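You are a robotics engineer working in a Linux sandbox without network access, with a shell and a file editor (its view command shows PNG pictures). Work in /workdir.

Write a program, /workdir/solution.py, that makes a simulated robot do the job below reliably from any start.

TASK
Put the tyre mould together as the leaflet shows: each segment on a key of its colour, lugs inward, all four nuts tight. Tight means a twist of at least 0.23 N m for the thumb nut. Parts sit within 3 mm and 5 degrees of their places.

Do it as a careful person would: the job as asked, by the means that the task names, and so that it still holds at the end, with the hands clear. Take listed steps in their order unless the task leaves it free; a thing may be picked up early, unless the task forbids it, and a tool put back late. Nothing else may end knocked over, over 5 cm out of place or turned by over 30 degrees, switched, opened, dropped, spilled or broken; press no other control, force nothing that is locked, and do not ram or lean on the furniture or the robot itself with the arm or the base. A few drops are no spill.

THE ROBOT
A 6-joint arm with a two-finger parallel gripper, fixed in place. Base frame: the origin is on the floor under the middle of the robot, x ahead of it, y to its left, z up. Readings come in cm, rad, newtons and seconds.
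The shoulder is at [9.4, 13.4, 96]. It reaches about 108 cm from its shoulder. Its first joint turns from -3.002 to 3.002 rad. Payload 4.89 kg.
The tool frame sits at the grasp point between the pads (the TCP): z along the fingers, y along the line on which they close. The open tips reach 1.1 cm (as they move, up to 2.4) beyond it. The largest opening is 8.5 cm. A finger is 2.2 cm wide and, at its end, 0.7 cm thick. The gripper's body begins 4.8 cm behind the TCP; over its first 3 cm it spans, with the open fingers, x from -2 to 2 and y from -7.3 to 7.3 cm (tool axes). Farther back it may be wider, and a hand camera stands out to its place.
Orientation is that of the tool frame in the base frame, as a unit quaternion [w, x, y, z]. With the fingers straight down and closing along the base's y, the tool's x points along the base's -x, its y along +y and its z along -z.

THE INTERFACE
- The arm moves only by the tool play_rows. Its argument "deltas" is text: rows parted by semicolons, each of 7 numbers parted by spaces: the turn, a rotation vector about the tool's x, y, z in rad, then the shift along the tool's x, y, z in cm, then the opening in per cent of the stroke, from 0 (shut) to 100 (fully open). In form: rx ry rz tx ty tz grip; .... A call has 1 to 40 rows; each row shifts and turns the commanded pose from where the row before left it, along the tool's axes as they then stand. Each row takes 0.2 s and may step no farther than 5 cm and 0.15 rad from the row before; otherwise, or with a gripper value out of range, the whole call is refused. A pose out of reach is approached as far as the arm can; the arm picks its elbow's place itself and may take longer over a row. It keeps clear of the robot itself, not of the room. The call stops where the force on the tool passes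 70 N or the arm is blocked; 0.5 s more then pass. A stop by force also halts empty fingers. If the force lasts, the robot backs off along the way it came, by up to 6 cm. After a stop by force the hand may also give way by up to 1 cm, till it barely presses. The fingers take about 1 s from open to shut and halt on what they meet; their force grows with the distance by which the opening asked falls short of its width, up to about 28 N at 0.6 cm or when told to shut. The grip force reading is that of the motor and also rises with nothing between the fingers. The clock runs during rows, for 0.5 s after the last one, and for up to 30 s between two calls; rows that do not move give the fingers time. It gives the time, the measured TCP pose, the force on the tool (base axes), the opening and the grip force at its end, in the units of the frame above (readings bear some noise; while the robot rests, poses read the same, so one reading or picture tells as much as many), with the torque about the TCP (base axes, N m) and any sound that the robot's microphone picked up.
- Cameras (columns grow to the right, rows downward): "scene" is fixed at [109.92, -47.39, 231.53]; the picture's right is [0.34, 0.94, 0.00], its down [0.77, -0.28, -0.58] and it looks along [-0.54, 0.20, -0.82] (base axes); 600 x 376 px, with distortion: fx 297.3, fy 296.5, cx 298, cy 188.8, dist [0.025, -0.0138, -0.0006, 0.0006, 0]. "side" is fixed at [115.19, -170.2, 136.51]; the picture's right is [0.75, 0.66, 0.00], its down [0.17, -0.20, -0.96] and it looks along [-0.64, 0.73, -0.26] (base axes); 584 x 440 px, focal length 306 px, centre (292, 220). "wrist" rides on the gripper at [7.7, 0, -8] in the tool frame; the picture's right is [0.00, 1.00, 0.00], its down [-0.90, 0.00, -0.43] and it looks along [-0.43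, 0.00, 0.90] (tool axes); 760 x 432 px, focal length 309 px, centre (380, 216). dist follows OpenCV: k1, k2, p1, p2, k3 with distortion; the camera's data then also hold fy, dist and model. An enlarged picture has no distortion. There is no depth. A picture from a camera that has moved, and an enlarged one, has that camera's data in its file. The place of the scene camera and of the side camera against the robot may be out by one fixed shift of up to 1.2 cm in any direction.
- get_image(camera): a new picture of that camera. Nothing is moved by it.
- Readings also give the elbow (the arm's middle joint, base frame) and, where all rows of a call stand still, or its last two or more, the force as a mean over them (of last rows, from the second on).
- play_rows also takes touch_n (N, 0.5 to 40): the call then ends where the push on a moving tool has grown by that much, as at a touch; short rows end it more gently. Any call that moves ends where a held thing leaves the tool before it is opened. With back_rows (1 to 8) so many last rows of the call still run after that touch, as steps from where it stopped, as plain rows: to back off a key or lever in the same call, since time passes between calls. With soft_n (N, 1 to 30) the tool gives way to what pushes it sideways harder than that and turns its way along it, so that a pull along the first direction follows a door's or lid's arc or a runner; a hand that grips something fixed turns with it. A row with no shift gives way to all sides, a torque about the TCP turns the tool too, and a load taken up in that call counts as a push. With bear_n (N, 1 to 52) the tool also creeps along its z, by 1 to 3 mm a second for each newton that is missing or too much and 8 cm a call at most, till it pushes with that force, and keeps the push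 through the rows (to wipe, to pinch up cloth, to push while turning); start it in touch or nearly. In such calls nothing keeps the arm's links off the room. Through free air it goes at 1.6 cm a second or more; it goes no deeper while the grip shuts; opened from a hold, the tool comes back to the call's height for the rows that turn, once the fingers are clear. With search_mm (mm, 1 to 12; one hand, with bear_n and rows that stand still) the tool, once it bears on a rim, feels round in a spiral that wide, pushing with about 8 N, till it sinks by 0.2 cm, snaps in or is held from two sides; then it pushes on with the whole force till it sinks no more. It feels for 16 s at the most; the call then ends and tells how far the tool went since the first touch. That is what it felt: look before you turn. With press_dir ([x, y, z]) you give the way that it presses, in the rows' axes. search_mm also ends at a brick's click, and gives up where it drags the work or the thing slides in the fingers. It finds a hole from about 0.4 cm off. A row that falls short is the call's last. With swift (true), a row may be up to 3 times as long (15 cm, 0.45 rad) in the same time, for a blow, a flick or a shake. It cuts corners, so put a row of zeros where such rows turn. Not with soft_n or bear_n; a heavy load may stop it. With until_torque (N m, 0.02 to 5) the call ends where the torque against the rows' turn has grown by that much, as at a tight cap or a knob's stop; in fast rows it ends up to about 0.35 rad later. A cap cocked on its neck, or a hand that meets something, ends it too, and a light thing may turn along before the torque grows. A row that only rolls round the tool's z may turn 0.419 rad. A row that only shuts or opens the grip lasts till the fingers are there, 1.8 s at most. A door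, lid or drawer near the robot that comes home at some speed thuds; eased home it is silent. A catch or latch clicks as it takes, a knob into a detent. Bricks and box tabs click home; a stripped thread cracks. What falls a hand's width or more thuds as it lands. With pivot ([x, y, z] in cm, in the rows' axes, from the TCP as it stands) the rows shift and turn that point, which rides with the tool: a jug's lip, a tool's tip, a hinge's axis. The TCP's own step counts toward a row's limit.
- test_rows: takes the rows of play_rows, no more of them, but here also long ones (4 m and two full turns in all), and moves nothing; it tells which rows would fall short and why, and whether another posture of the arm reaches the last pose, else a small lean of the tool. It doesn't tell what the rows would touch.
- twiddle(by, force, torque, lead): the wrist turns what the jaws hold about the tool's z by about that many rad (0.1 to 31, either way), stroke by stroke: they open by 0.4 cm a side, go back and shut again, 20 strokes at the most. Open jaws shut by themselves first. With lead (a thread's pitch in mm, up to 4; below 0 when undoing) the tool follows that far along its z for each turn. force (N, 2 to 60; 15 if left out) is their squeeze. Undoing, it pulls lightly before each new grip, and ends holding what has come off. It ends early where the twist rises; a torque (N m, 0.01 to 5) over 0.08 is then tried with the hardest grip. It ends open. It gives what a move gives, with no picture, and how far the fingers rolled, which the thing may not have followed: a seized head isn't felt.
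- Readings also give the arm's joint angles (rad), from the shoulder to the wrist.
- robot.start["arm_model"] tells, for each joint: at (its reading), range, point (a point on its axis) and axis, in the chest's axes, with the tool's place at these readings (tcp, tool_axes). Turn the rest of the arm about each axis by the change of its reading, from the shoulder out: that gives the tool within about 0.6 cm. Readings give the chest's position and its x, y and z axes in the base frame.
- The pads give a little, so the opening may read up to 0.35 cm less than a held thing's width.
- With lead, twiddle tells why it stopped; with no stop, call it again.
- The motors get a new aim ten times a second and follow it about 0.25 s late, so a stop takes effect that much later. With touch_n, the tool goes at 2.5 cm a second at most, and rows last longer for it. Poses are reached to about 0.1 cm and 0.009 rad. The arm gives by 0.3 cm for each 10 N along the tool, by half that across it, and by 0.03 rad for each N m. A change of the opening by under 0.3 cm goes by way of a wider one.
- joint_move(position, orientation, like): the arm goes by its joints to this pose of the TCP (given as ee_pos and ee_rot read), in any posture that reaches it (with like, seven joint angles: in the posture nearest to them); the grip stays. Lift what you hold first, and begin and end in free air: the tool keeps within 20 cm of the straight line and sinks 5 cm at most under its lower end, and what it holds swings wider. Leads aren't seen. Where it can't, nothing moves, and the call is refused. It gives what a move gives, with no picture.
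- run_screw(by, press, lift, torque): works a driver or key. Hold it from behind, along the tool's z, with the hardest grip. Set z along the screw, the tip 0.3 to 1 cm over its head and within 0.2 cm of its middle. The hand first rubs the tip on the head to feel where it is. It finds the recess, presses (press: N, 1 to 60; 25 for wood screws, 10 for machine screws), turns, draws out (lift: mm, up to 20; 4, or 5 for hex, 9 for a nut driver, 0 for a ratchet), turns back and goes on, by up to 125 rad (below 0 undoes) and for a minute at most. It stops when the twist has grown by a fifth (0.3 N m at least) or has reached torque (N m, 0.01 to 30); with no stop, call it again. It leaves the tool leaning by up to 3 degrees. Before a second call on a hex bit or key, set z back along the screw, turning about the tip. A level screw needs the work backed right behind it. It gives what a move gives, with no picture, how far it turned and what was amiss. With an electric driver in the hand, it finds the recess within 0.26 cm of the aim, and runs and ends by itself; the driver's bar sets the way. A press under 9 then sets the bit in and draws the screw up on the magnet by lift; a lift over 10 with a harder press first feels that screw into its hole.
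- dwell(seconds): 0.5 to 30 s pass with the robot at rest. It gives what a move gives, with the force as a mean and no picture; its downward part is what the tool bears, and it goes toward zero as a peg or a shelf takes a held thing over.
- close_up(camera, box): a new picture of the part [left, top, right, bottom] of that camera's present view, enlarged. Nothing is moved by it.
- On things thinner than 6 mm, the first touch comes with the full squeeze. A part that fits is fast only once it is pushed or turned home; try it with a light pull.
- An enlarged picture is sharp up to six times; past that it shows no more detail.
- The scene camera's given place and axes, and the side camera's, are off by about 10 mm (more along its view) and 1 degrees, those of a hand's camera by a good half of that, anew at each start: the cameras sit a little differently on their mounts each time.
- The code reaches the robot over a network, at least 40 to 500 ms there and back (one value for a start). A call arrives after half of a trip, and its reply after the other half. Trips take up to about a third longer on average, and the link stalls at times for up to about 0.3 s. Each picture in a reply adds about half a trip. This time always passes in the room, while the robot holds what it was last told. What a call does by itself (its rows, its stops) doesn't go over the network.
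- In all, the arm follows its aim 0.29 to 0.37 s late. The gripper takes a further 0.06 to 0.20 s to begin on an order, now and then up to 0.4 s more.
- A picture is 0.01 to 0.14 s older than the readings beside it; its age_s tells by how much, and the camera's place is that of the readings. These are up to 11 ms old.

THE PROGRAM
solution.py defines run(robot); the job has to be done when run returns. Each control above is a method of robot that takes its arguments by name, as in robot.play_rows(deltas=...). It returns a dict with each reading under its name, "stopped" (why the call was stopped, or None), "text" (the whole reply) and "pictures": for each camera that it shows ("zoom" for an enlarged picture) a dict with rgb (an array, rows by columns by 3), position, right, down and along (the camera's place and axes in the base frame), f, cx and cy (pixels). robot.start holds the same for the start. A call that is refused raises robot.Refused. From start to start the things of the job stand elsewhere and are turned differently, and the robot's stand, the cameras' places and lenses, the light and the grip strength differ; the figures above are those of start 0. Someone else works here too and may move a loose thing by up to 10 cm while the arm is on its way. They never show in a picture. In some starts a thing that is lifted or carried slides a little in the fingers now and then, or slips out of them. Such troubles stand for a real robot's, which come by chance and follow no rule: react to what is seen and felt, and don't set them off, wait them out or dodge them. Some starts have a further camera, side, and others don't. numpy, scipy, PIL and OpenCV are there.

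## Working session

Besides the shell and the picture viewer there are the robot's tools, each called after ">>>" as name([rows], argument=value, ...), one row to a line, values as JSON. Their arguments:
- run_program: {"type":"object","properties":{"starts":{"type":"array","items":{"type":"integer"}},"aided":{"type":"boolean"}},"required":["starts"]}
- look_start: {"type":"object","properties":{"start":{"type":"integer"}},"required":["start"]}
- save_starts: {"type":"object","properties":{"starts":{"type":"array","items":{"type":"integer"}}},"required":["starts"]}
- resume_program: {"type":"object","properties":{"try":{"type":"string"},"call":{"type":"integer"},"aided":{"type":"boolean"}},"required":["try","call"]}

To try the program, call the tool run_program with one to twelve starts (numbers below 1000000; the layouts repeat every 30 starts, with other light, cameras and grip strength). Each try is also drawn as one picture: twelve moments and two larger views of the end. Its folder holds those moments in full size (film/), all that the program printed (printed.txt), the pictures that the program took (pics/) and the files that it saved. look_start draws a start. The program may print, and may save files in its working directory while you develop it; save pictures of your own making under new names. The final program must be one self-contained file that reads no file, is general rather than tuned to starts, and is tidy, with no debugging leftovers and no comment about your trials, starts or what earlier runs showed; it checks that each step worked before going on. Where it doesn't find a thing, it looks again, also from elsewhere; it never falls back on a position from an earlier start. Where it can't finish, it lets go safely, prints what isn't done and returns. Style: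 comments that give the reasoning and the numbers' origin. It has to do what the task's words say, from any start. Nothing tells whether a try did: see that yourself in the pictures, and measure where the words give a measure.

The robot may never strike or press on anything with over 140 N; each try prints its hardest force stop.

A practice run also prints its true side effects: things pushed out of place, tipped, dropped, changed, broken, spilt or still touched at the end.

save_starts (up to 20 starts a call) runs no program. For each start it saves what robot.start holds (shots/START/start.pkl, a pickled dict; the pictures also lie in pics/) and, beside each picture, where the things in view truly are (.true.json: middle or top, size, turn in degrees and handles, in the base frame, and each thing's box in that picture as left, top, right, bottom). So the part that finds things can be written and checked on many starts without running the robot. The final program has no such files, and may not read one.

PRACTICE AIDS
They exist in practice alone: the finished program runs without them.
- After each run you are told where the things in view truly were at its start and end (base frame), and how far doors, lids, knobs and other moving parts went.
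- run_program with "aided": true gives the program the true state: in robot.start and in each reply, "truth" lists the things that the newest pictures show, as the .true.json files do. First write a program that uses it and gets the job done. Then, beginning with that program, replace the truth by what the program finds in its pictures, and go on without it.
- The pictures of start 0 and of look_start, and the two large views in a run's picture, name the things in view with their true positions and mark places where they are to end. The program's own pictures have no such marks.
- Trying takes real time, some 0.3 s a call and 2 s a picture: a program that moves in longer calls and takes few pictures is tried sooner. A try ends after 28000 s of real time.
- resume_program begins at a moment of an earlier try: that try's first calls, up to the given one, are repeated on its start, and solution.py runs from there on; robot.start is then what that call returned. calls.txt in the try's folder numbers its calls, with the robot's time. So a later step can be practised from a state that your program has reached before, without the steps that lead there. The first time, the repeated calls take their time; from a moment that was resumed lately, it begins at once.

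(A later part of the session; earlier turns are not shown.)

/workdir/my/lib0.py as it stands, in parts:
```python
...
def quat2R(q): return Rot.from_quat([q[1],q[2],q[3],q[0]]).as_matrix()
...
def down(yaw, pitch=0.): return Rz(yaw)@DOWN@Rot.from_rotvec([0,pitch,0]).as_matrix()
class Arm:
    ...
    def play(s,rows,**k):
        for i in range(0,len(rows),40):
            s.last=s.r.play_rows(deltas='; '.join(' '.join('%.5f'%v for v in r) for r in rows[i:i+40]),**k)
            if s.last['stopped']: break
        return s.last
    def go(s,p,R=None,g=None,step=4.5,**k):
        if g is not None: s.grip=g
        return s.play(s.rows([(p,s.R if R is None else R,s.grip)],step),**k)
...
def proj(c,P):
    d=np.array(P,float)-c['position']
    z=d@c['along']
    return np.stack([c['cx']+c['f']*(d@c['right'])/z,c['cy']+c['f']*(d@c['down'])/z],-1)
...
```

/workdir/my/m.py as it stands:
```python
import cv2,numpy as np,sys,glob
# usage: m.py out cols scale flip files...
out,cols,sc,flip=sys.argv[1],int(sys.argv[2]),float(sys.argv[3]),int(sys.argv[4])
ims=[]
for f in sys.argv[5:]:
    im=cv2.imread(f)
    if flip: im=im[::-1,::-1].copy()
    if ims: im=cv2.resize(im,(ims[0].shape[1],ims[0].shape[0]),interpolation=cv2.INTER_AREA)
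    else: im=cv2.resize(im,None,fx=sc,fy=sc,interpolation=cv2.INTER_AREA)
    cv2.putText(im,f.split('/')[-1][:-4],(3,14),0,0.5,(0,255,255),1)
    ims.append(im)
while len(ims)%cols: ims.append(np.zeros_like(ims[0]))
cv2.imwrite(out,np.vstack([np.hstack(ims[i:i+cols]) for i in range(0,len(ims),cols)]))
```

View /workdir/my/a.png

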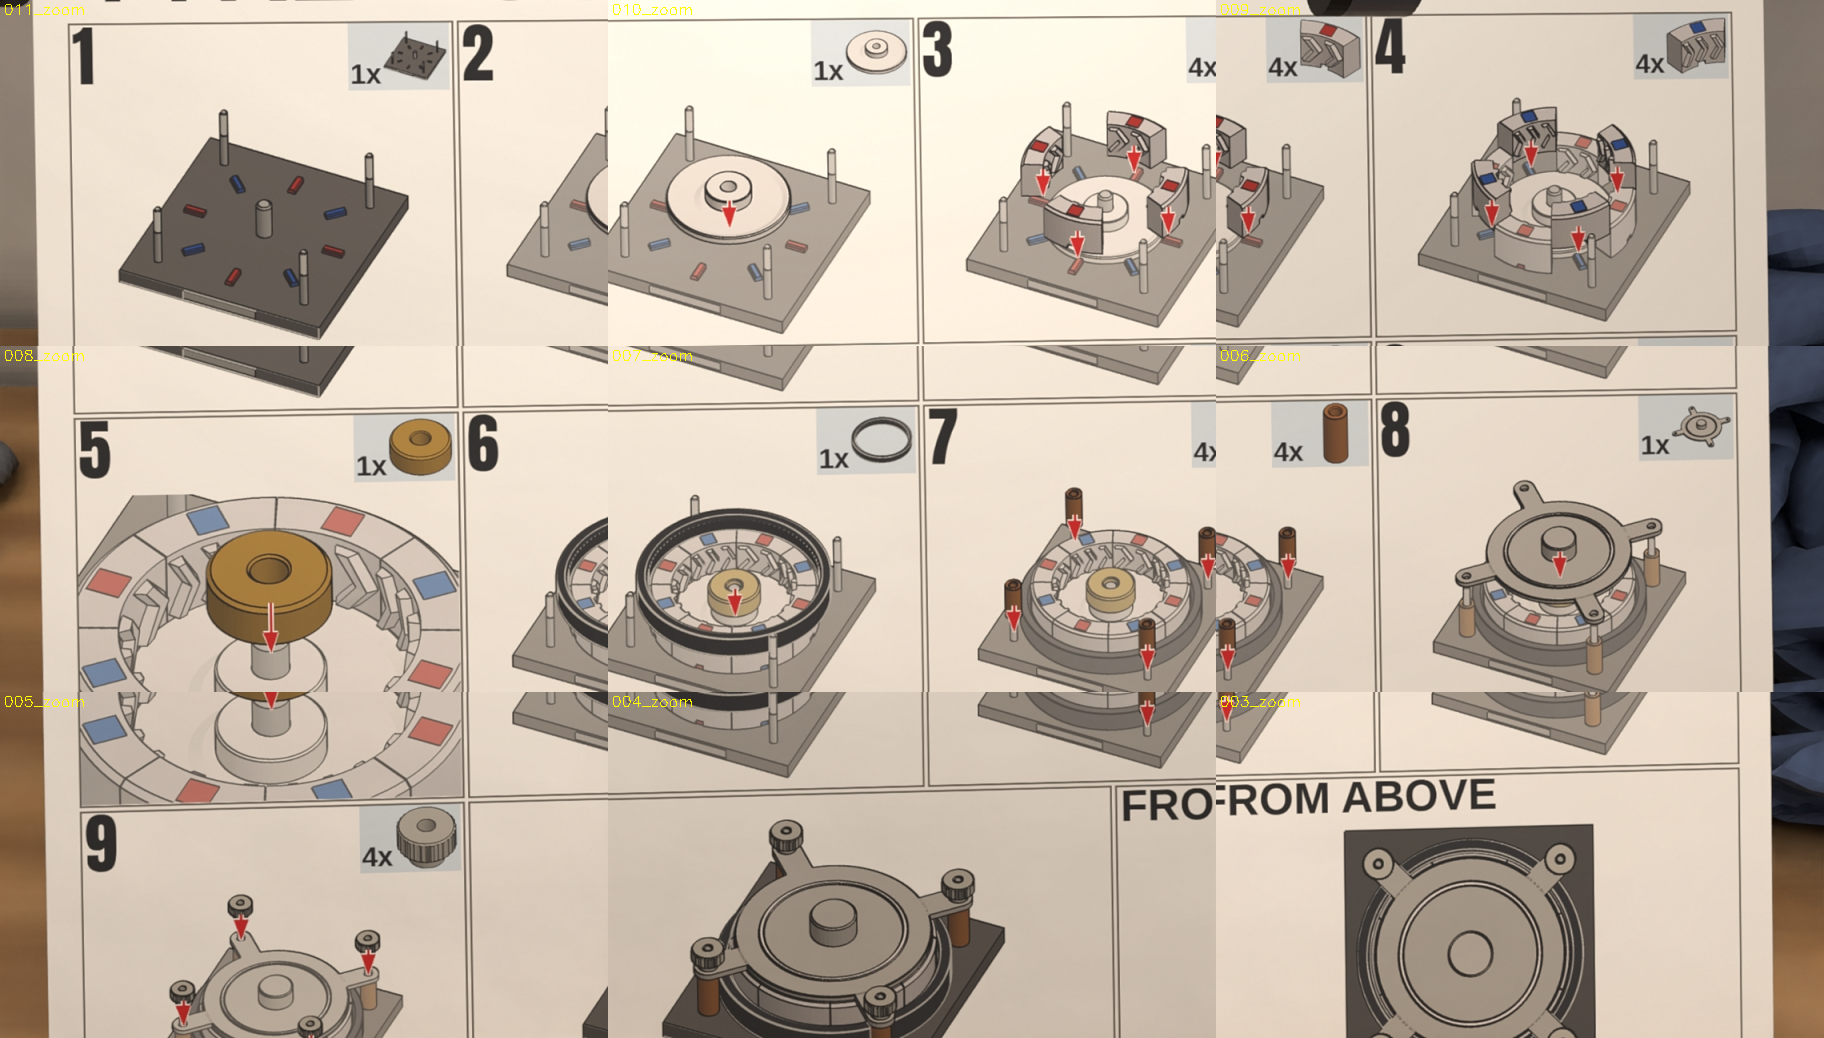

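View /workdir/my/b.png

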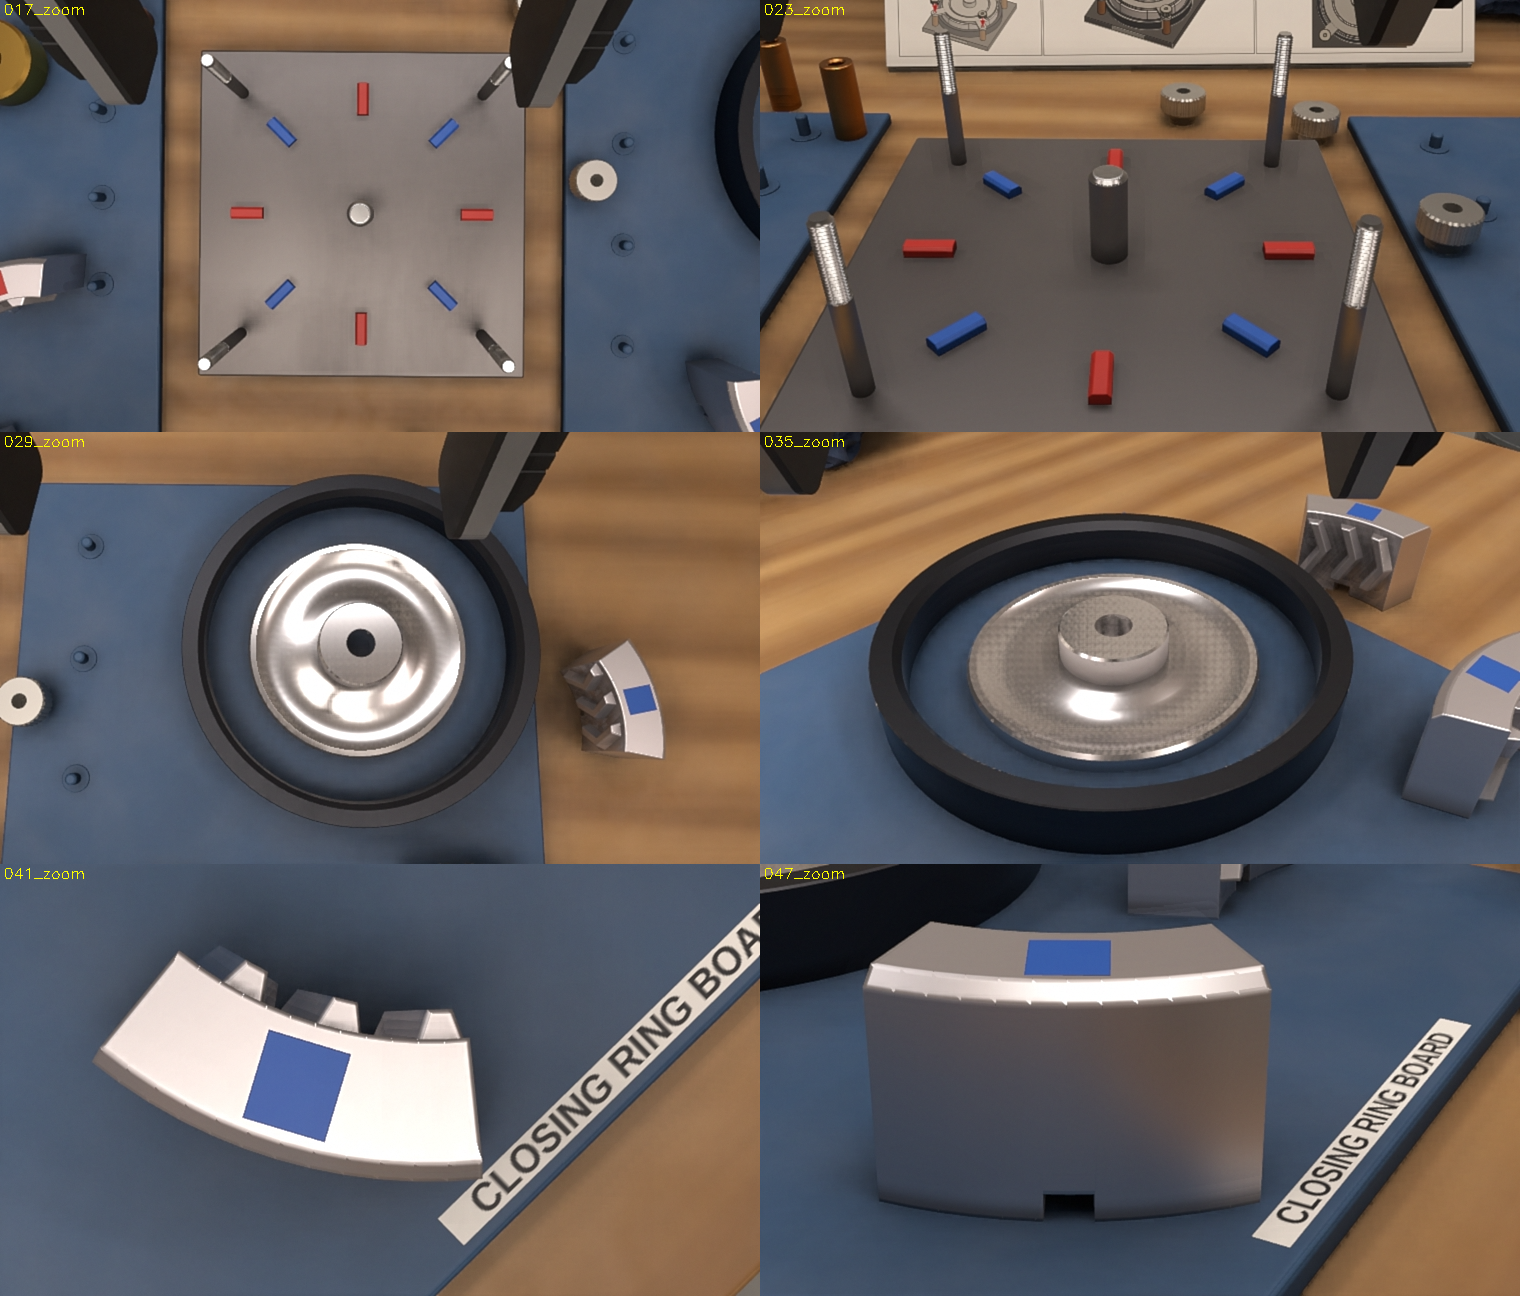

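View /workdir/my/c.png

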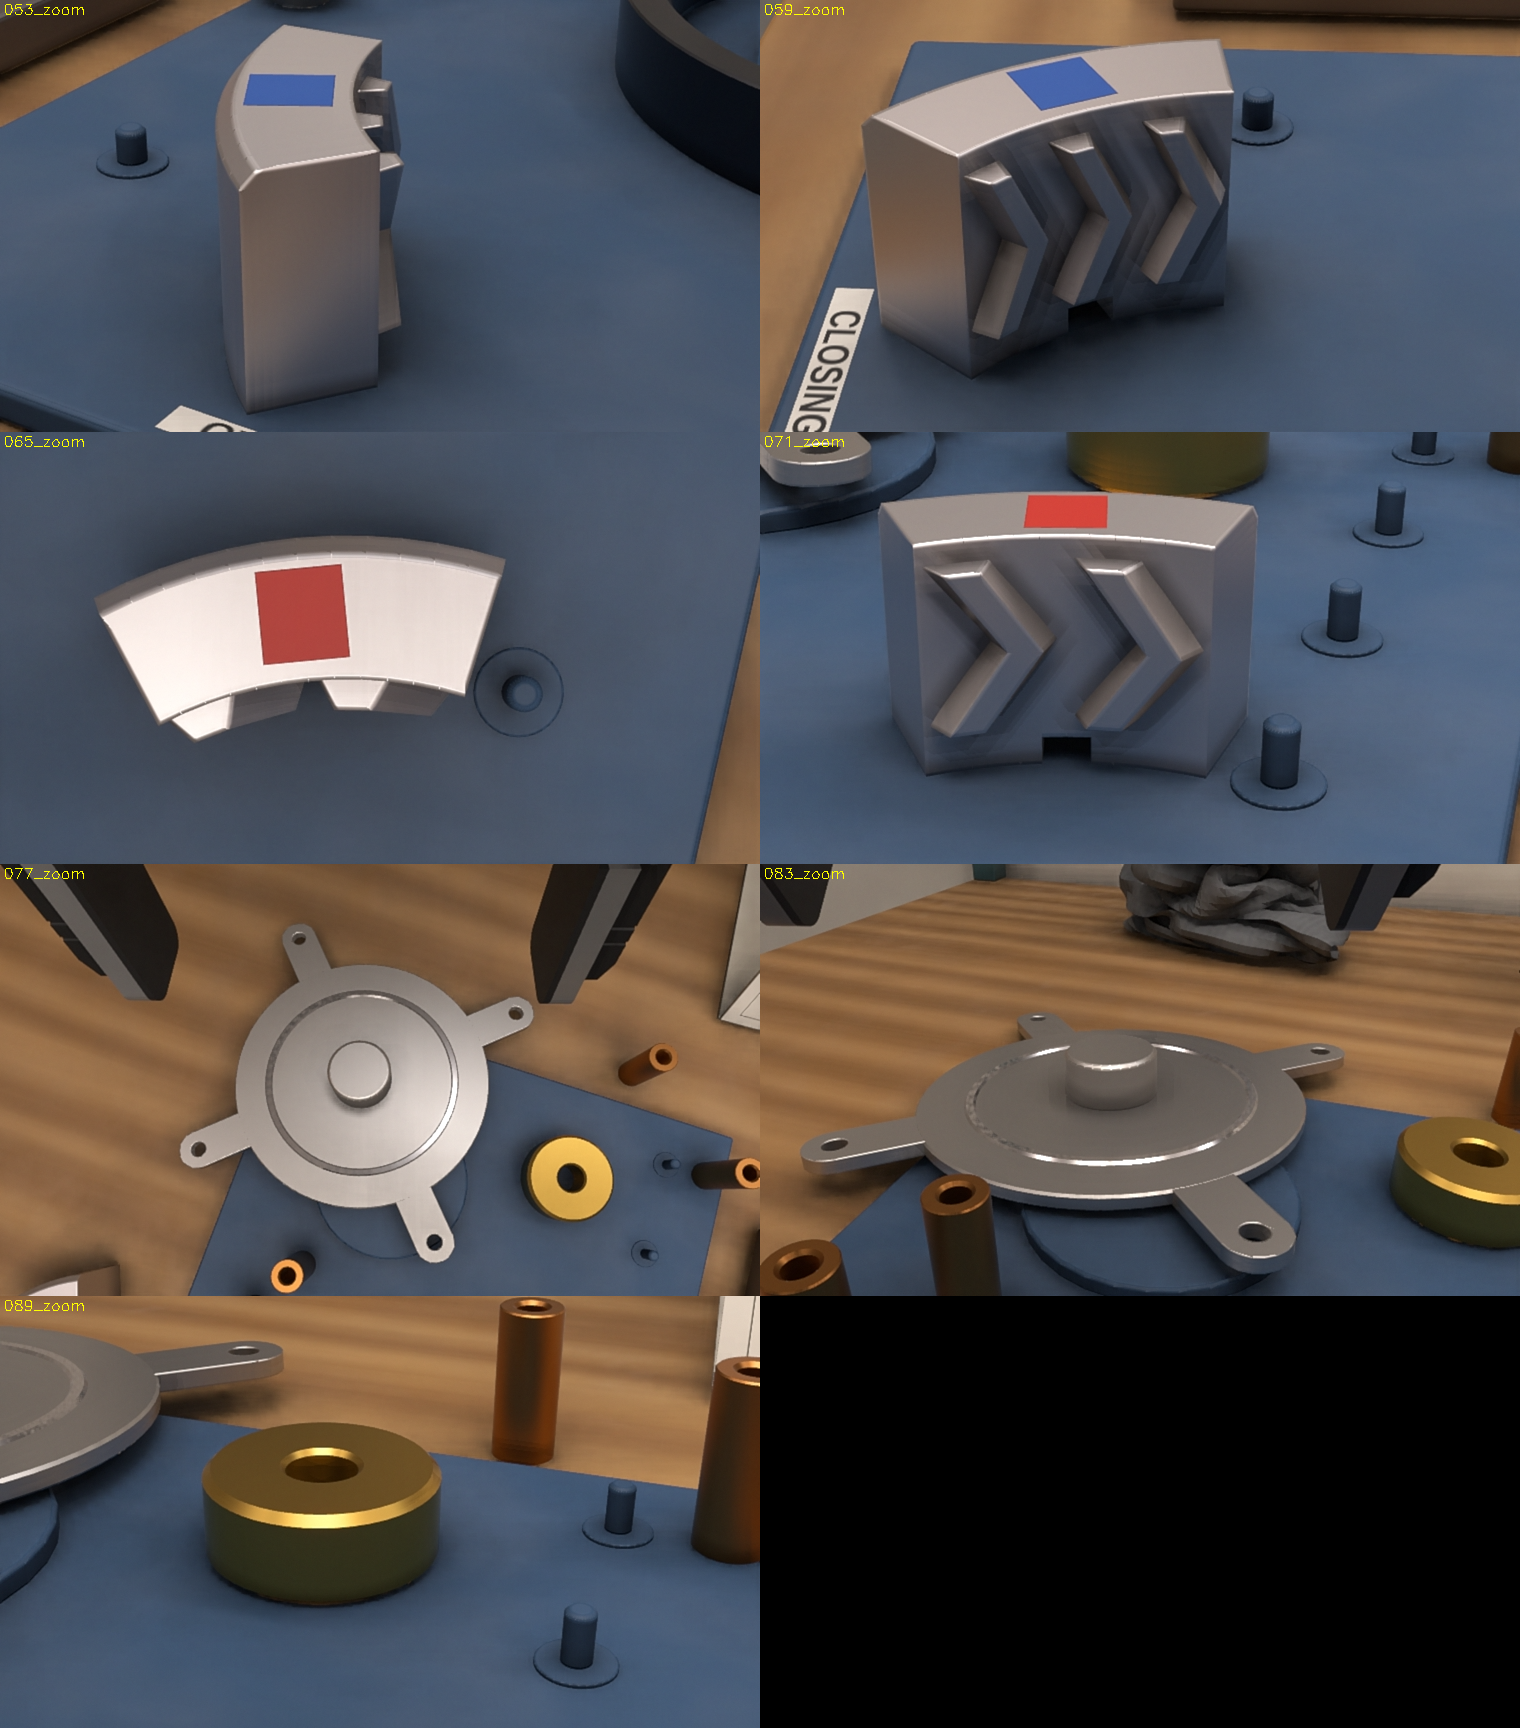

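```bash
cd /workdir; pip list 2>/dev/null | head -40; cat my/lib0.py > solution.py; cat >> solution.py <<'E'
import time
def run(robot):
    a=Arm(robot)
    def show(t,r): print(t,r['t'],r['ee_pos'],r['ee_rot'],r['wrist_force'],r['ft_torque'],r['finger_gap'],r['gripper_force'],r['stopped'])
    t0=time.time()
    show('go',a.go([55,30,100],down(0.5)))
    for i in range(3):
        show('dwell',robot.dwell(seconds=0.5))
    for i in range(3):
        p=robot.get_image(camera='wrist')['pictures']['wrist']; print(p['position'],p['right'],p['along'],p['age_s'])
    print('real',time.time()-t0)
    for i in range(4):
        show('zero',a.play([[0,0,0,0,0,0,100]]))
    for i in range(5):
        show('x.02',a.play([[0,0,0,0,0.02,0,100]]))
    for i in range(5):
        show('x-.02',a.play([[0,0,0,0,-0.02,0,100]]))
    for i in range(4):
        show('z.05',a.play([[0,0,0,0,0,0.05,100]]))
    for i in range(4):
        show('r.002',a.play([[0,0.002,0,0,0,0,100]]))
    print('real',time.time()-t0)
    for P in ([60,40,90],[70,10,85],[40,60,88]):
        for i in range(4):
            show('go%s'%P,a.go(P,down(0.5)))
    for g in (80,60,40,30,28,25,10,0,100):
        show('g%d'%g,a.play([[0,0,0,0,0,0,g]]))
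    print(robot.test_rows(deltas='0 0 0 -60 0 0 100')['text'])
    print(robot.test_rows(deltas='0 0 3.5 0 0 0 100')['text'])
    print(robot.test_rows(deltas='0 0 0 1 0 0 100'))
    a.go([50,-10,110],down(-0.5))
    sc=robot.start['pictures']['side']
    for yaw,g in ((-1.1,100),(-1.1,30),(0.47,30)):
        show('side',a.go([50,-60,115],down(yaw),g))
        robot.dwell(seconds=1)
        u,v=proj(sc,a.p+[0,0,8])
        z=robot.close_up(camera='side',box=[int(u-48),int(v-42),int(u+48),int(v+42)])
    print('real',time.time()-t0)
E
```

```text
(no output)
```

>>> run_program(starts=[0])

```text
start 0: the program ran to its end; ended at 69 s after 63 calls; force stops 0; side effects: none; picture: runs/006_start0/film.png
truly, at the start (base frame, cm): keyed bed middle [60.1, 38.9, 78.4], turned -45.0 degrees; lower sidewall plate middle [88.4, 18.7, 75.9], turned -45.0 degrees; bead core middle [49.9, 63.1, 75.9], turned 132.0 degrees; closing ring middle [88.4, 18.7, 76.0], turned -45.0 degrees; upper sidewall plate middle [41.0, 74.9, 76.6], turned 42.0 degrees; coarse tread segment middle [18.2, 70.1, 76.2], turned 3.0 degrees; fine tread segment middle [68.8, 12.5, 77.0], turned 74.0 degrees; coarse tread segment middle [41.2, 51.0, 77.0], turned -27.0 degrees; fine tread segment middle [82.6, 4.9, 77.0], turned -45.0 degrees; coarse tread segment middle [21.6, 50.7, 76.7], turned -174.0 degrees; fine tread segment middle [81.6, -6.0, 76.7], turned 139.0 degrees; coarse tread segment middle [29.8, 43.4, 76.8], turned -136.0 degrees; fine tread segment middle [96.2, 6.3, 76.2], turned -123.0 degrees; distance bush middle [58.5, 59.0, 77.0], turned -98.0 degrees; distance bush middle [58.1, 67.2, 76.2], turned 114.0 degrees; distance bush middle [28.5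, 64.7, 77.0], turned -7.0 degrees
truly, at the end (base frame, cm): keyed bed middle [60.1, 38.9, 78.4], turned -45.0 degrees; lower sidewall plate middle [88.4, 18.7, 75.9], turned -45.0 degrees; bead core middle [49.9, 63.1, 75.9], turned 132.0 degrees; closing ring middle [88.4, 18.7, 76.0], turned -45.0 degrees; upper sidewall plate middle [41.0, 74.9, 76.6], turned 42.0 degrees; coarse tread segment middle [18.2, 70.1, 76.2], turned 3.0 degrees; fine tread segment middle [68.8, 12.5, 77.0], turned 74.0 degrees; coarse tread segment middle [41.2, 51.0, 77.0], turned -27.0 degrees; fine tread segment middle [82.6, 4.9, 77.0], turned -45.0 degrees; coarse tread segment middle [21.6, 50.7, 76.7], turned -174.0 degrees; fine tread segment middle [81.6, -6.0, 76.7], turned 139.0 degrees; coarse tread segment middle [29.8, 43.4, 76.8], turned -136.0 degrees; fine tread segment middle [96.2, 6.3, 76.2], turned -123.0 degrees; distance bush middle [58.5, 59.0, 77.0], turned -98.0 degrees; distance bush middle [58.1, 67.2, 76.2], turned 114.0 degrees; distance bush middle [28.5, 64.7, 77.0], turned -7.0 degrees
8.52 0.0 None
go[70, 10, 85] 32.3 [69.94, 10.01, 85.21] [-0.004, -0.246, 0.969, -0.001] [0.4, 0.2, 0.6] [-0.03, 0.04, 0.0] 8.52 0.1 None
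go[70, 10, 85] 33.1 [69.94, 10.02, 84.99] [0.002, -0.25, 0.968, 0.001] [0.0, -1.0, -0.4] [0.02, 0.05, 0.0] 8.52 0.0 None
go[40, 60, 88] 37.2 [40.04, 59.88, 88.02] [0.0, -0.25, 0.968, 0.001] [0.0, -0.1, -0.3] [0.03, 0.0, 0.05] 8.52 0.1 None
go[40, 60, 88] 38.9 [39.89, 60.06, 88.01] [0.0, -0.245, 0.969, 0.001] [0.2, -0.1, -0.3] [0.01, -0.03, 0.01] 8.52 0.1 None
go[40, 60, 88] 39.8 [39.98, 60.02, 88.01] [-0.003, -0.245, 0.969, -0.003] [0.5, -1.5, 0.3] [0.0, 0.02, 0.0] 8.52 0.1 None
go[40, 60, 88] 40.6 [39.97, 60.02, 88.02] [0.0, -0.25, 0.968, 0.001] [0.8, 0.4, 0.6] [-0.01, 0.03, 0.0] 8.52 0.0 None
g80 41.9 [39.97, 60.02, 88.02] [0.0, -0.25, 0.968, 0.001] [-0.3, -0.4, -0.1] [0.0, -0.02, -0.02] 6.84 0.0 None
g60 43.1 [39.97, 60.01, 88.02] [0.0, -0.25, 0.968, 0.001] [-0.1, -0.6, 0.1] [-0.01, -0.02, -0.02] 5.11 0.1 None
g40 44.4 [39.97, 60.01, 88.02] [0.0, -0.25, 0.968, 0.001] [0.4, -0.1, 0.5] [-0.01, 0.0, -0.02] 3.44 0.2 None
g30 45.4 [39.97, 60.01, 88.02] [0.0, -0.25, 0.968, 0.001] [0.5, -1.0, -1.0] [-0.02, -0.02, 0.01] 2.53 0.0 None
g28 46.9 [39.97, 60.01, 88.02] [0.0, -0.25, 0.968, 0.001] [-0.2, -0.2, -0.3] [0.01, 0.0, -0.01] 2.46 0.1 None
g25 48.3 [39.97, 60.02, 88.02] [0.0, -0.25, 0.968, 0.001] [0.7, 0.8, 0.1] [-0.01, 0.02, -0.01] 2.13 0.0 None
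g10 49.4 [39.97, 60.02, 88.02] [0.0, -0.25, 0.968, 0.001] [-0.1, 0.7, -0.9] [0.02, 0.02, 0.02] 0.86 0.0 None
g0 50.6 [39.97, 60.01, 88.02] [0.0, -0.25, 0.968, 0.001] [-0.4, -0.2, 0.3] [-0.02, 0.03, -0.02] 0.0 22.5 None
g100 52.7 [39.97, 60.01, 88.02] [0.0, -0.25, 0.968, 0.001] [0.9, 0.6, 0.2] [0.01, 0.03, -0.01] 8.53 0.2 None
would fall short: row 1 (row 1: joint 3 at its end (1 is at the shoulder); short by 35.1 cm and 0.0 rad; no clear posture reaches the last pose from here)
would fall short: row 1 (row 1: joint 6 at its end (1 is at the shoulder); short by 0.2 cm and 0.803 rad; another posture of the arm reaches the last pose)
{'stopped': None, 'text': 'every row is in reach', 'every row is in reach': '', 'pictures': {}}
side 59.9 [50.16, -59.9, 114.85] [-0.003, 0.52, 0.854, 0.001] [0.0, 0.0, -0.1] [-0.04, -0.07, -0.03] 8.53 0.1 None
side 63.0 [50.0, -60.01, 115.1] [0.003, 0.523, 0.852, -0.002] [-0.3, -0.7, -1.0] [0.02, 0.0, -0.02] 2.56 0.1 None
side 67.7 [50.03, -60.15, 114.95] [-0.003, -0.234, 0.972, 0.0] [0.3, 0.7, 0.1] [0.01, 0.0, 0.03] 2.56 0.1 None
real 50.754483699798584
```

```bash
cd /workdir; d=$(ls -d runs/* | tail -1); echo $d; cat $d/printed.txt | cut -c1-400; python3 my/m.py my/a.png 3 1.2 0 $d/pics/*zoom.png
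```

```text
runs/006_start0
go 2.2 [54.59, 29.87, 99.93] [-0.003, -0.245, 0.969, 0.0] [-0.7, 0.4, -0.5] [0.02, 0.0, 0.01] 8.52 0.1 None
dwell 3.3 [54.59, 29.87, 99.92] [-0.002, -0.245, 0.969, 0.001] [-0.3, -0.2, 0.7] [0.02, -0.01, 0.01] 8.52 0.2 None
dwell 4.3 [54.59, 29.87, 99.92] [-0.002, -0.245, 0.969, 0.001] [-0.9, -0.2, 0.7] [-0.03, 0.02, 0.01] 8.52 0.1 None
dwell 5.4 [54.59, 29.87, 99.92] [-0.002, -0.245, 0.969, 0.001] [0.7, 0.1, -0.9] [-0.04, -0.01, -0.02] 8.52 0.0 None
[ 47.83  26.26 108.02] [-0.4754  0.8798  0.0028] [ 0.373   0.2044 -0.905 ] 0.031
[ 47.83  26.26 108.02] [-0.4754  0.8798  0.0028] [ 0.373   0.2044 -0.905 ] 0.031
[ 47.83  26.26 108.02] [-0.4754  0.8798  0.0027] [ 0.3731  0.2044 -0.905 ] 0.031
real 6.691440105438232
zero 6.5 [54.59, 29.87, 99.92] [-0.002, -0.245, 0.969, 0.001] [-0.1, 0.1, 0.1] [0.01, 0.0, 0.0] 8.52 0.1 None
zero 7.4 [54.59, 29.87, 99.92] [-0.002, -0.245, 0.969, 0.001] [-0.1, 0.8, -1.0] [0.0, 0.0, 0.02] 8.52 0.1 None
zero 8.2 [54.59, 29.87, 99.92] [-0.002, -0.245, 0.969, 0.001] [-0.3, -0.2, -0.4] [-0.01, -0.01, 0.03] 8.52 0.1 None
zero 9.1 [54.59, 29.87, 99.92] [-0.002, -0.245, 0.969, 0.001] [0.4, -0.4, 0.2] [-0.02, 0.02, -0.02] 8.52 0.0 None
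x.02 9.9 [54.73, 29.95, 99.9] [-0.002, -0.245, 0.969, 0.001] [-0.5, 0.4, -0.4] [-0.01, -0.01, -0.02] 8.52 0.1 None
x.02 10.8 [54.82, 30.0, 99.92] [-0.002, -0.245, 0.969, 0.001] [0.3, -1.1, -0.3] [-0.03, 0.0, 0.02] 8.52 0.0 None
x.02 11.6 [54.81, 30.0, 99.92] [-0.002, -0.245, 0.969, 0.001] [0.5, 0.1, -1.1] [-0.02, 0.04, 0.01] 8.52 0.1 None
x.02 12.4 [54.82, 30.0, 99.92] [-0.002, -0.245, 0.969, 0.001] [-0.1, -0.5, 0.4] [0.01, -0.03, -0.03] 8.52 0.0 None
x.02 13.3 [54.88, 30.09, 99.91] [-0.002, -0.245, 0.969, 0.001] [0.3, 0.8, 0.1] [-0.04, 0.01, 0.0] 8.52 0.0 None
x-.02 14.2 [54.84, 30.0, 100.02] [-0.002, -0.245, 0.969, 0.001] [0.0, 0.1, -0.2] [-0.04, 0.0, 0.03] 8.52 0.0 None
x-.02 15.0 [54.84, 30.01, 100.01] [-0.002, -0.245, 0.969, 0.001] [0.1, -0.3, 0.7] [-0.03, -0.03, -0.02] 8.52 0.1 None
x-.02 15.9 [54.84, 30.0, 100.01] [-0.002, -0.245, 0.969, 0.001] [-0.3, 1.4, -0.2] [0.03, 0.0, -0.02] 8.52 0.0 None
x-.02 16.7 [54.98, 30.06, 99.9] [-0.002, -0.245, 0.969, 0.001] [-0.6, -0.6, -0.9] [-0.02, 0.01, -0.03] 8.52 0.0 None
x-.02 17.6 [54.91, 29.96, 100.0] [-0.002, -0.245, 0.969, 0.001] [0.5, -0.2, -0.2] [0.04, 0.0, 0.0] 8.52 0.1 None
z.05 18.4 [54.92, 29.97, 99.99] [-0.002, -0.245, 0.969, 0.001] [-0.4, -0.3, 1.0] [0.0, -0.01, 0.0] 8.52 0.0 None
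z.05 19.2 [55.06, 30.04, 99.91] [-0.002, -0.245, 0.969, 0.001] [-0.1, -0.7, -0.8] [0.0, -0.01, 0.01] 8.52 0.1 None
z.05 20.1 [54.95, 30.06, 99.79] [-0.002, -0.245, 0.969, 0.001] [0.0, -0.5, -0.3] [-0.01, 0.03, -0.01] 8.52 0.2 None
z.05 20.9 [55.08, 30.01, 99.8] [-0.002, -0.245, 0.969, 0.001] [-0.7, 0.9, -0.4] [0.02, -0.01, -0.05] 8.52 0.1 None
r.002 21.8 [55.07, 30.02, 99.81] [-0.002, -0.245, 0.969, 0.001] [0.1, 0.2, 0.2] [0.0, -0.03, 0.02] 8.52 0.0 None
r.002 22.6 [55.07, 30.02, 99.8] [-0.002, -0.245, 0.969, 0.001] [-0.3, -0.5, 0.4] [-0.01, -0.01, 0.0] 8.52 0.0 None
r.002 23.5 [55.02, 29.92, 99.8] [-0.002, -0.245, 0.969, 0.001] [0.3, -0.1, 0.1] [-0.02, -0.01, 0.0] 8.52 0.0 None
r.002 24.4 [55.02, 29.92, 99.8] [-0.002, -0.245, 0.969, 0.001] [0.1, 0.1, -0.3] [0.0, 0.02, 0.01] 8.52 0.1 None
real 19.55281400680542
go[60, 40, 90] 25.8 [60.08, 40.06, 89.66] [-0.005, -0.249, 0.968, -0.004] [0.1, -0.5, 0.3] [0.01, 0.02, -0.02] 8.52 0.1 None
go[60, 40, 90] 26.6 [59.87, 39.98, 90.13] [0.005, -0.25, 0.968, 0.002] [0.5, 0.5, 0.6] [-0.01, -0.02, -0.01] 8.52 0.1 None
go[60, 40, 90] 27.5 [59.99, 39.94, 89.99] [-0.001, -0.245, 0.969, 0.001] [0.2, 0.4, 1.0] [0.0, 0.03, 0.02] 8.52 0.0 None
go[60, 40, 90] 28.4 [59.99, 39.94, 89.97] [-0.001, -0.245, 0.969, 0.001] [0.6, -0.2, -0.6] [-0.01, -0.03, 0.02] 8.52 0.1 None
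go[70, 10, 85] 30.6 [70.36, 10.01, 84.76] [0.0, -0.25, 0.968, -0.002] [0.0, -0.6, 0.2] [0.0, -0.01, -0.02] 8.52 0.0 None
go[70, 10, 85] 31.4 [69.98, 10.07, 85.17] [0.003, -0.246, 0.969, 0.001] [-0.3, 0.1, 0.1] [0.01, -0.02, 0.0] 8.52 0.0 None
go[70, 10, 85] 32.3 [69.94, 10.01, 85.21] [-0.004, -0.246, 0.969, -0.001] [0.4, 0.2, 0.6] [-0.03, 0.04, 0.0] 8.52 0.1 None
go[70, 10, 85] 33.1 [69.94, 10.02, 84.99] [0.002, -0.25, 0.968, 0.001] [0.0, -1.0, -0.4] [0.02, 0.05, 0.0] 8.52 0.0 None
go[40, 60, 88] 37.2 [40.04, 59.88, 88.02] [0.0, -0.25, 0.968, 0.001] [0.0, -0.1, -0.3] [0.03, 0.0, 0.05] 8.52 0.1 None
go[40, 60, 88] 38.9 [39.89, 60.06, 88.01] [0.0, -0.245, 0.969, 0.001] [0.2, -0.1, -0.3] [0.01, -0.03, 0.01] 8.52 0.1 None
go[40, 60, 88] 39.8 [39.98, 60.02, 88.01] [-0.003, -0.245, 0.969, -0.003] [0.5, -1.5, 0.3] [0.0, 0.02, 0.0] 8.52 0.1 None
go[40, 60, 88] 40.6 [39.97, 60.02, 88.02] [0.0, -0.25, 0.968, 0.001] [0.8, 0.4, 0.6] [-0.01, 0.03, 0.0] 8.52 0.0 None
g80 41.9 [39.97, 60.02, 88.02] [0.0, -0.25, 0.968, 0.001] [-0.3, -0.4, -0.1] [0.0, -0.02, -0.02] 6.84 0.0 None
g60 43.1 [39.97, 60.01, 88.02] [0.0, -0.25, 0.968, 0.001] [-0.1, -0.6, 0.1] [-0.01, -0.02, -0.02] 5.11 0.1 None
g40 44.4 [39.97, 60.01, 88.02] [0.0, -0.25, 0.968, 0.001] [0.4, -0.1, 0.5] [-0.01, 0.0, -0.02] 3.44 0.2 None
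g30 45.4 [39.97, 60.01, 88.02] [0.0, -0.25, 0.968, 0.001] [0.5, -1.0, -1.0] [-0.02, -0.02, 0.01] 2.53 0.0 None
g28 46.9 [39.97, 60.01, 88.02] [0.0, -0.25, 0.968, 0.001] [-0.2, -0.2, -0.3] [0.01, 0.0, -0.01] 2.46 0.1 None
g25 48.3 [39.97, 60.02, 88.02] [0.0, -0.25, 0.968, 0.001] [0.7, 0.8, 0.1] [-0.01, 0.02, -0.01] 2.13 0.0 None
g10 49.4 [39.97, 60.02, 88.02] [0.0, -0.25, 0.968, 0.001] [-0.1, 0.7, -0.9] [0.02, 0.02, 0.02] 0.86 0.0 None
g0 50.6 [39.97, 60.01, 88.02] [0.0, -0.25, 0.968, 0.001] [-0.4, -0.2, 0.3] [-0.02, 0.03, -0.02] 0.0 22.5 None
g100 52.7 [39.97, 60.01, 88.02] [0.0, -0.25, 0.968, 0.001] [0.9, 0.6, 0.2] [0.01, 0.03, -0.01] 8.53 0.2 None
would fall short: row 1 (row 1: joint 3 at its end (1 is at the shoulder); short by 35.1 cm and 0.0 rad; no clear posture reaches the last pose from here)
would fall short: row 1 (row 1: joint 6 at its end (1 is at the shoulder); short by 0.2 cm and 0.803 rad; another posture of the arm reaches the last pose)
{'stopped': None, 'text': 'every row is in reach', 'every row is in reach': '', 'pictures': {}}
side 59.9 [50.16, -59.9, 114.85] [-0.003, 0.52, 0.854, 0.001] [0.0, 0.0, -0.1] [-0.04, -0.07, -0.03] 8.53 0.1 None
side 63.0 [50.0, -60.01, 115.1] [0.003, 0.523, 0.852, -0.002] [-0.3, -0.7, -1.0] [0.02, 0.0, -0.02] 2.56 0.1 None
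side 67.7 [50.03, -60.15, 114.95] [-0.003, -0.234, 0.972, 0.0] [0.3, 0.7, 0.1] [0.01, 0.0, 0.03] 2.56 0.1 None
real 50.754483699798584
```

View /workdir/my/a.png

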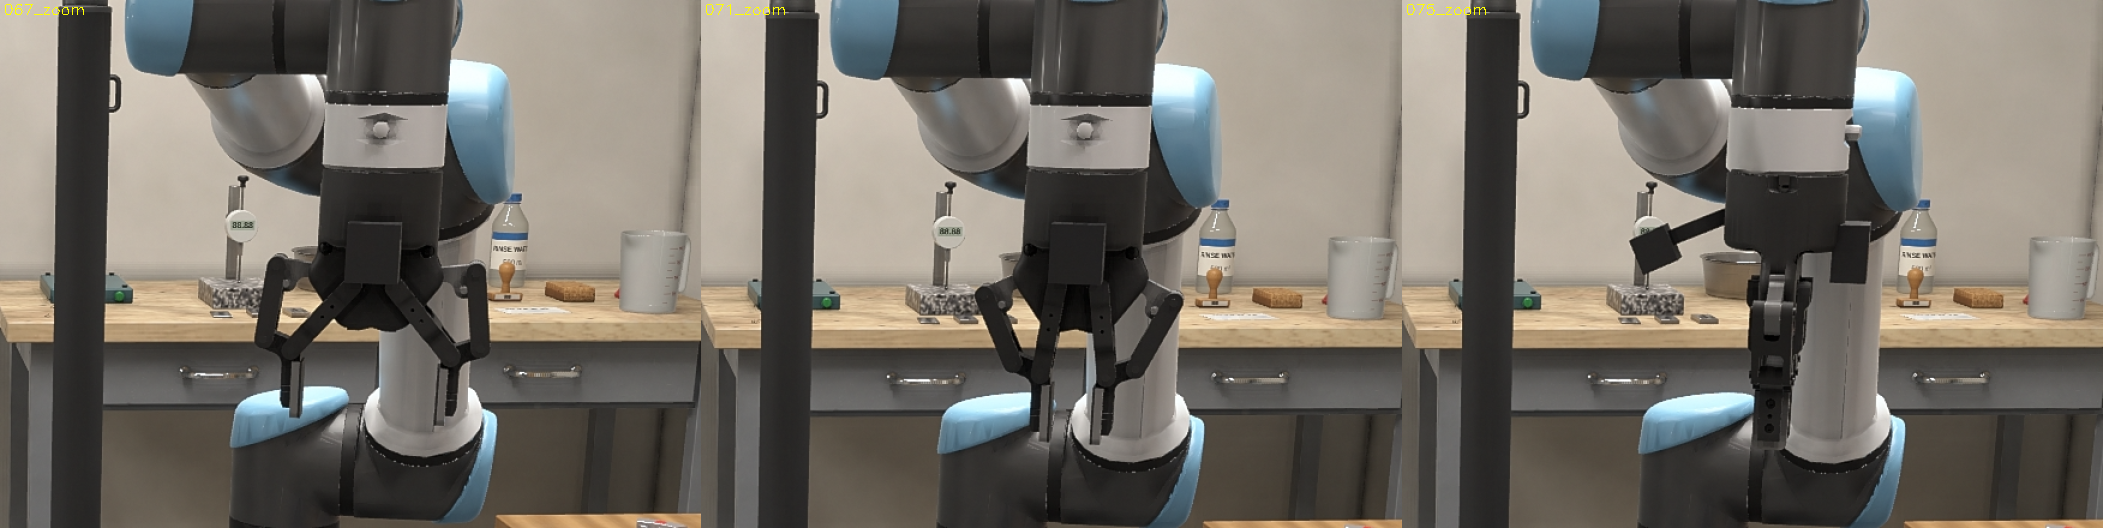

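```bash
cd /workdir; cat my/lib0.py > solution.py; cat >> solution.py <<'E'
import time
class A2(Arm):
    def __init__(s,robot):
        super().__init__(robot)
        m=robot.start['arm_model']
        s.cp=np.array(robot.start['ee_pos'],float); s.cR=quat2R(robot.start['ee_rot'])
    def path(s,pts,**k):
        rows=[]
        for p,R in pts:
            rows.append(np.r_[Rot.from_matrix(s.cR.T@R).as_rotvec(),s.cR.T@(p-s.cp),s.grip]); s.cp=np.array(p,float); s.cR=R
        return s.play(rows,**k)
    def line(s,p,R,fr):
        rv=Rot.from_matrix(s.cR.T@R).as_rotvec()
        return [(s.cp+(p-s.cp)*f,s.cR@Rot.from_rotvec(rv*f).as_matrix()) for f in fr]
    def err(s,t):
        r=s.last
        print(t,r['t'],(s.p-s.cp).round(2),(Rot.from_matrix(s.R@s.cR.T).as_rotvec()*1000).round(0),r['stopped'])
def run(robot):
    a=A2(robot)
    rng=np.random.default_rng(0)
    for i in range(9):
        p=np.array([55,35,92.])+rng.uniform(-1,1,3)*[12,12,4]; R=down(rng.uniform(0,1.5))
        n=int(np.ceil(max(np.linalg.norm(p-a.cp)/4.5,np.linalg.norm(Rot.from_matrix(a.cR.T@R).as_rotvec())/0.14)))
        mode=i%3
        pts=a.line(p,R,np.arange(1,n+1)/n)
        if mode==1: pts+=[(p,R)]*4
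        if mode==2: pts+=[(p+[0,0,0.01*(k%2)],R) for k in range(1,5)]
        a.path(pts); a.err('long mode %d'%mode)
        if mode==0:
            a.path([(p+[0,0,0.01*(k%2)],R) for k in range(1,3)]); a.err('  dither2')
            a.path([(p+[0,0,0.01*(k%2)],R) for k in range(1,7)]); a.err('  dither6')
        if mode==1:
            for j in range(3):
                a.path(a.line(a.cp-[0,0,1],R,np.arange(1,4)/3)); a.err('  down1')
        if mode==2:
            for j in range(3):
                a.path(a.line(a.cp-[0,0,0.3],R,np.arange(1,4)/3)); a.err('  down.3')
    t=time.time()
    p=np.array([50,20,100.]);R=down(0)
    a.path(a.line(p,R,np.arange(1,13)/12)); a.err('x')
    a.path(a.line(np.array([40,60,100.]),down(1.5),np.arange(1,5)/4),swift=True); a.err('swift')
    a.path([(a.cp,a.cR)]);a.err('after')
    a.path(a.line(p,R,[0.1,0.3,0.55,0.8,0.95,1]),swift=True); a.err('swift')
    a.path([(a.cp,a.cR)]);a.err('after')
    print(time.time()-t)
    # touch the bench
    p=np.array([62,21,80.]); 
    a.grip=0
    a.path(a.line(p,R,np.arange(1,7)/6)); a.err('above')
    r=a.path(a.line(p-[0,0,5],R,np.arange(1,6)/5),touch_n=4); a.err('touch'); print(r['text'])
    r=a.play([[0,0,0,0,0,0,0]]*2); print(r['ee_pos'],r['wrist_force'])
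    r=a.play([[0,0,0,0,0,-1,0]]); print(r['ee_pos'],r['wrist_force'])
    r=a.play([[0,0,0,0,0,-0.01,0]]); print(r['ee_pos'],r['wrist_force'])
    r=a.play([[0,0,0,0,0,0.2,0]]*10,touch_n=4); print(r['text'])
    r=a.play([[0,0,0,0,0,0.2,0]]); print(r['ee_pos'],r['wrist_force'])
    r=a.play([[0,0,0,0,0,0.2,0]]); print(r['ee_pos'],r['wrist_force'])
    r=a.play([[0,0,0,0,0,-2,0]]); print(r['ee_pos'],r['wrist_force'])
    r=a.play([[0,0,0,0,0,0,0]]*10,bear_n=5); print(r['text'])
    r=a.play([[0,0,0,0,0,0,0]]*2); print(r['ee_pos'],r['wrist_force'])
    r=a.play([[0,0,0,0,0,-2,0]]); print(r['ee_pos'],r['wrist_force'])
E
```

```text
(no output)
```

>>> run_program(starts=[1])

```text
start 1: the program ran to its end; ended at 97 s after 50 calls; force stops 0; side effects: none; picture: runs/007_start1/film.png
truly, at the start (base frame, cm): keyed bed middle [54.3, 31.2, 78.4], turned -45.0 degrees; lower sidewall plate middle [81.3, 11.6, 75.9], turned -45.0 degrees; bead core middle [21.1, 38.1, 75.7], turned 116.0 degrees; closing ring middle [81.3, 11.6, 76.0], turned -45.0 degrees; upper sidewall plate middle [32.7, 61.0, 76.7], turned -45.0 degrees; coarse tread segment middle [16.8, 49.2, 77.0], turned 92.0 degrees; fine tread segment middle [59.1, 4.9, 77.0], turned 97.0 degrees; coarse tread segment middle [15.3, 72.1, 76.2], turned 177.0 degrees; fine tread segment middle [75.5, -2.2, 77.0], turned -45.0 degrees; coarse tread segment middle [7.7, 63.7, 76.2], turned -56.0 degrees; fine tread segment middle [63.5, -2.2, 77.0], turned -125.0 degrees; coarse tread segment middle [25.1, 46.6, 77.0], turned 19.0 degrees; fine tread segment middle [72.7, -9.0, 77.0], turned 143.0 degrees; distance bush middle [47.2, 63.6, 76.2], turned -15.0 degrees; distance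 bush middle [28.6, 42.2, 77.0], turned -52.0 degrees; distance bush middle [38.8, 26.8, 76.2], turned -7.0 degrees
truly, at the end (base frame, cm): keyed bed middle [54.3, 31.2, 78.4], turned -45.0 degrees; lower sidewall plate middle [81.3, 11.6, 75.9], turned -45.0 degrees; bead core middle [21.1, 38.1, 75.7], turned 116.0 degrees; closing ring middle [81.3, 11.6, 76.0], turned -45.0 degrees; upper sidewall plate middle [32.7, 61.0, 76.7], turned -45.0 degrees; coarse tread segment middle [16.8, 49.2, 77.0], turned 92.0 degrees; fine tread segment middle [59.1, 4.9, 77.0], turned 97.0 degrees; coarse tread segment middle [15.3, 72.1, 76.2], turned 177.0 degrees; fine tread segment middle [75.5, -2.2, 77.0], turned -45.0 degrees; fine tread segment middle [63.5, -2.2, 77.0], turned -125.0 degrees; coarse tread segment middle [25.1, 46.6, 77.0], turned 19.0 degrees; fine tread segment middle [72.7, -9.0, 77.0], turned 143.0 degrees; distance bush middle [47.2, 63.6, 76.2], turned -15.0 degrees; distance bush middle [38.8, 26.8, 76.2], turned -7.0 degrees; thumb nut middle [75.2, 32.5, 75.8], turned -69.0 degrees; thumb nut middle [47.8, 12.3, 75.0], turned -122.0 degrees
1] [ 1. -4.  1.] None
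  down.3 64.3 [ 0.01 -0.06  0.23] [ 1. -4.  1.] None
x 67.9 [-0.06 -0.04  0.05] [ 4.  2. -0.] None
swift 70.5 [ 0.04 -0.48 -0.05] [2. 4. 1.] None
after 72.6 [-0.02 -0.42 -0.05] [2. 4. 1.] None
swift 74.9 [-0.09 -0.04  0.14] [ 4. -2.  2.] None
after 76.1 [-0.1  -0.03  0.14] [-0. -4.  4.] None
6.542407274246216
above 78.3 [-0.1  -0.06  0.14] [-4.  4.  4.] None
touch 81.0 [-0.08  0.    2.19] [-2.  0.  4.] stopped in row 4: the force on the tool changed by as much as was asked; the commanded pose now lies on the row's line, as far along as the tool got
t: 81.0
ee_pos: [61.92, 21.0, 77.19]
ee_rot: [0.0, -0.002, 1.0, -0.001]
wrist_force: [-0.1, 0.0, 1.0]
ft_torque: [-0.04, 0.01, -0.01]
finger_gap: 0.0
gripper_force: 25.9
joint angles: [0.134, 0.578, 0.0, 1.871, 2.449, 1.573, 0.131]
elbow: [28.58, 3.76, 131.57]
joints allow a turn about the tool's z of: [2.793, -3.142]
chest position: [-0.0, 0.01, 96.02]
chest axes: [[1.0, 0.0, 0.0], [0.0, 1.0, 0.0], [0.0, 0.0, 1.0]]
stopped in row 4: the force on the tool changed by as much as was asked; the commanded pose now lies on the row's line, as far along as the tool got
[62.0, 20.96, 77.18] [0.6, 0.4, -0.8]
[61.96, 21.0, 78.17] [0.6, 0.4, -0.3]
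[61.94, 21.02, 78.18] [-0.3, 0.1, -0.3]
t: 87.4
ee_pos: [61.93, 21.04, 77.21]
ee_rot: [0.0, -0.002, 1.0, -0.001]
wrist_force: [0.2, 0.1, 0.7]
ft_torque: [-0.01, 0.01, -0.01]
finger_gap: 0.0
gripper_force: 26.7
joint angles: [0.134, 0.579, 0.0, 1.871, 2.449, 1.573, 0.131]
elbow: [28.82, 3.76, 131.48]
joints allow a turn about the tool's z of: [2.793, -3.142]
chest position: [-0.0, 0.01, 96.02]
chest axes: [[1.0, 0.0, 0.0], [0.0, 1.0, 0.0], [0.0, 0.0, 1.0]]
stopped in row 8: the force on the tool changed by as much as was asked; the commanded pose now lies on the row's line, as far along as the tool got
[61.99, 21.09, 77.17] [-1.1, 0.2, 5.0]
[61.99, 21.09, 77.17] [-3.3, -0.9, 9.5]
[62.09, 21.03, 78.82] [1.2, 0.2, -0.5]
t: 94.2
ee_pos: [62.09, 21.03, 77.17]
ee_rot: [0.001, -0.002, 1.0, -0.001]
wrist_force: [-0.6, -0.4, 6.5]
mean force: [-0.11, -0.05, 1.31]
ft_torque: [-0.06, 0.01, -0.01]
finger_gap: 0.0
gripper_force: 23.3
joint angles: [0.134, 0.581, 0.0, 1.868, 2.45, 1.573, 0.131]
elbow: [29.07, 3.46, 131.51]
joints allow a turn about the tool's z of: [2.793, -3.142]
chest position: [-0.01, 0.01, 96.02]
chest axes: [[1.0, 0.0, 0.0002], [0.0, 1.0, 0.0001], [-0.0002, -0.0001, 1.0]]
[62.09, 21.03, 77.17] [-1.8, -0.5, 6.0]
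[62.17, 20.99, 78.87] [0.2, -0.2, -0.1]
```

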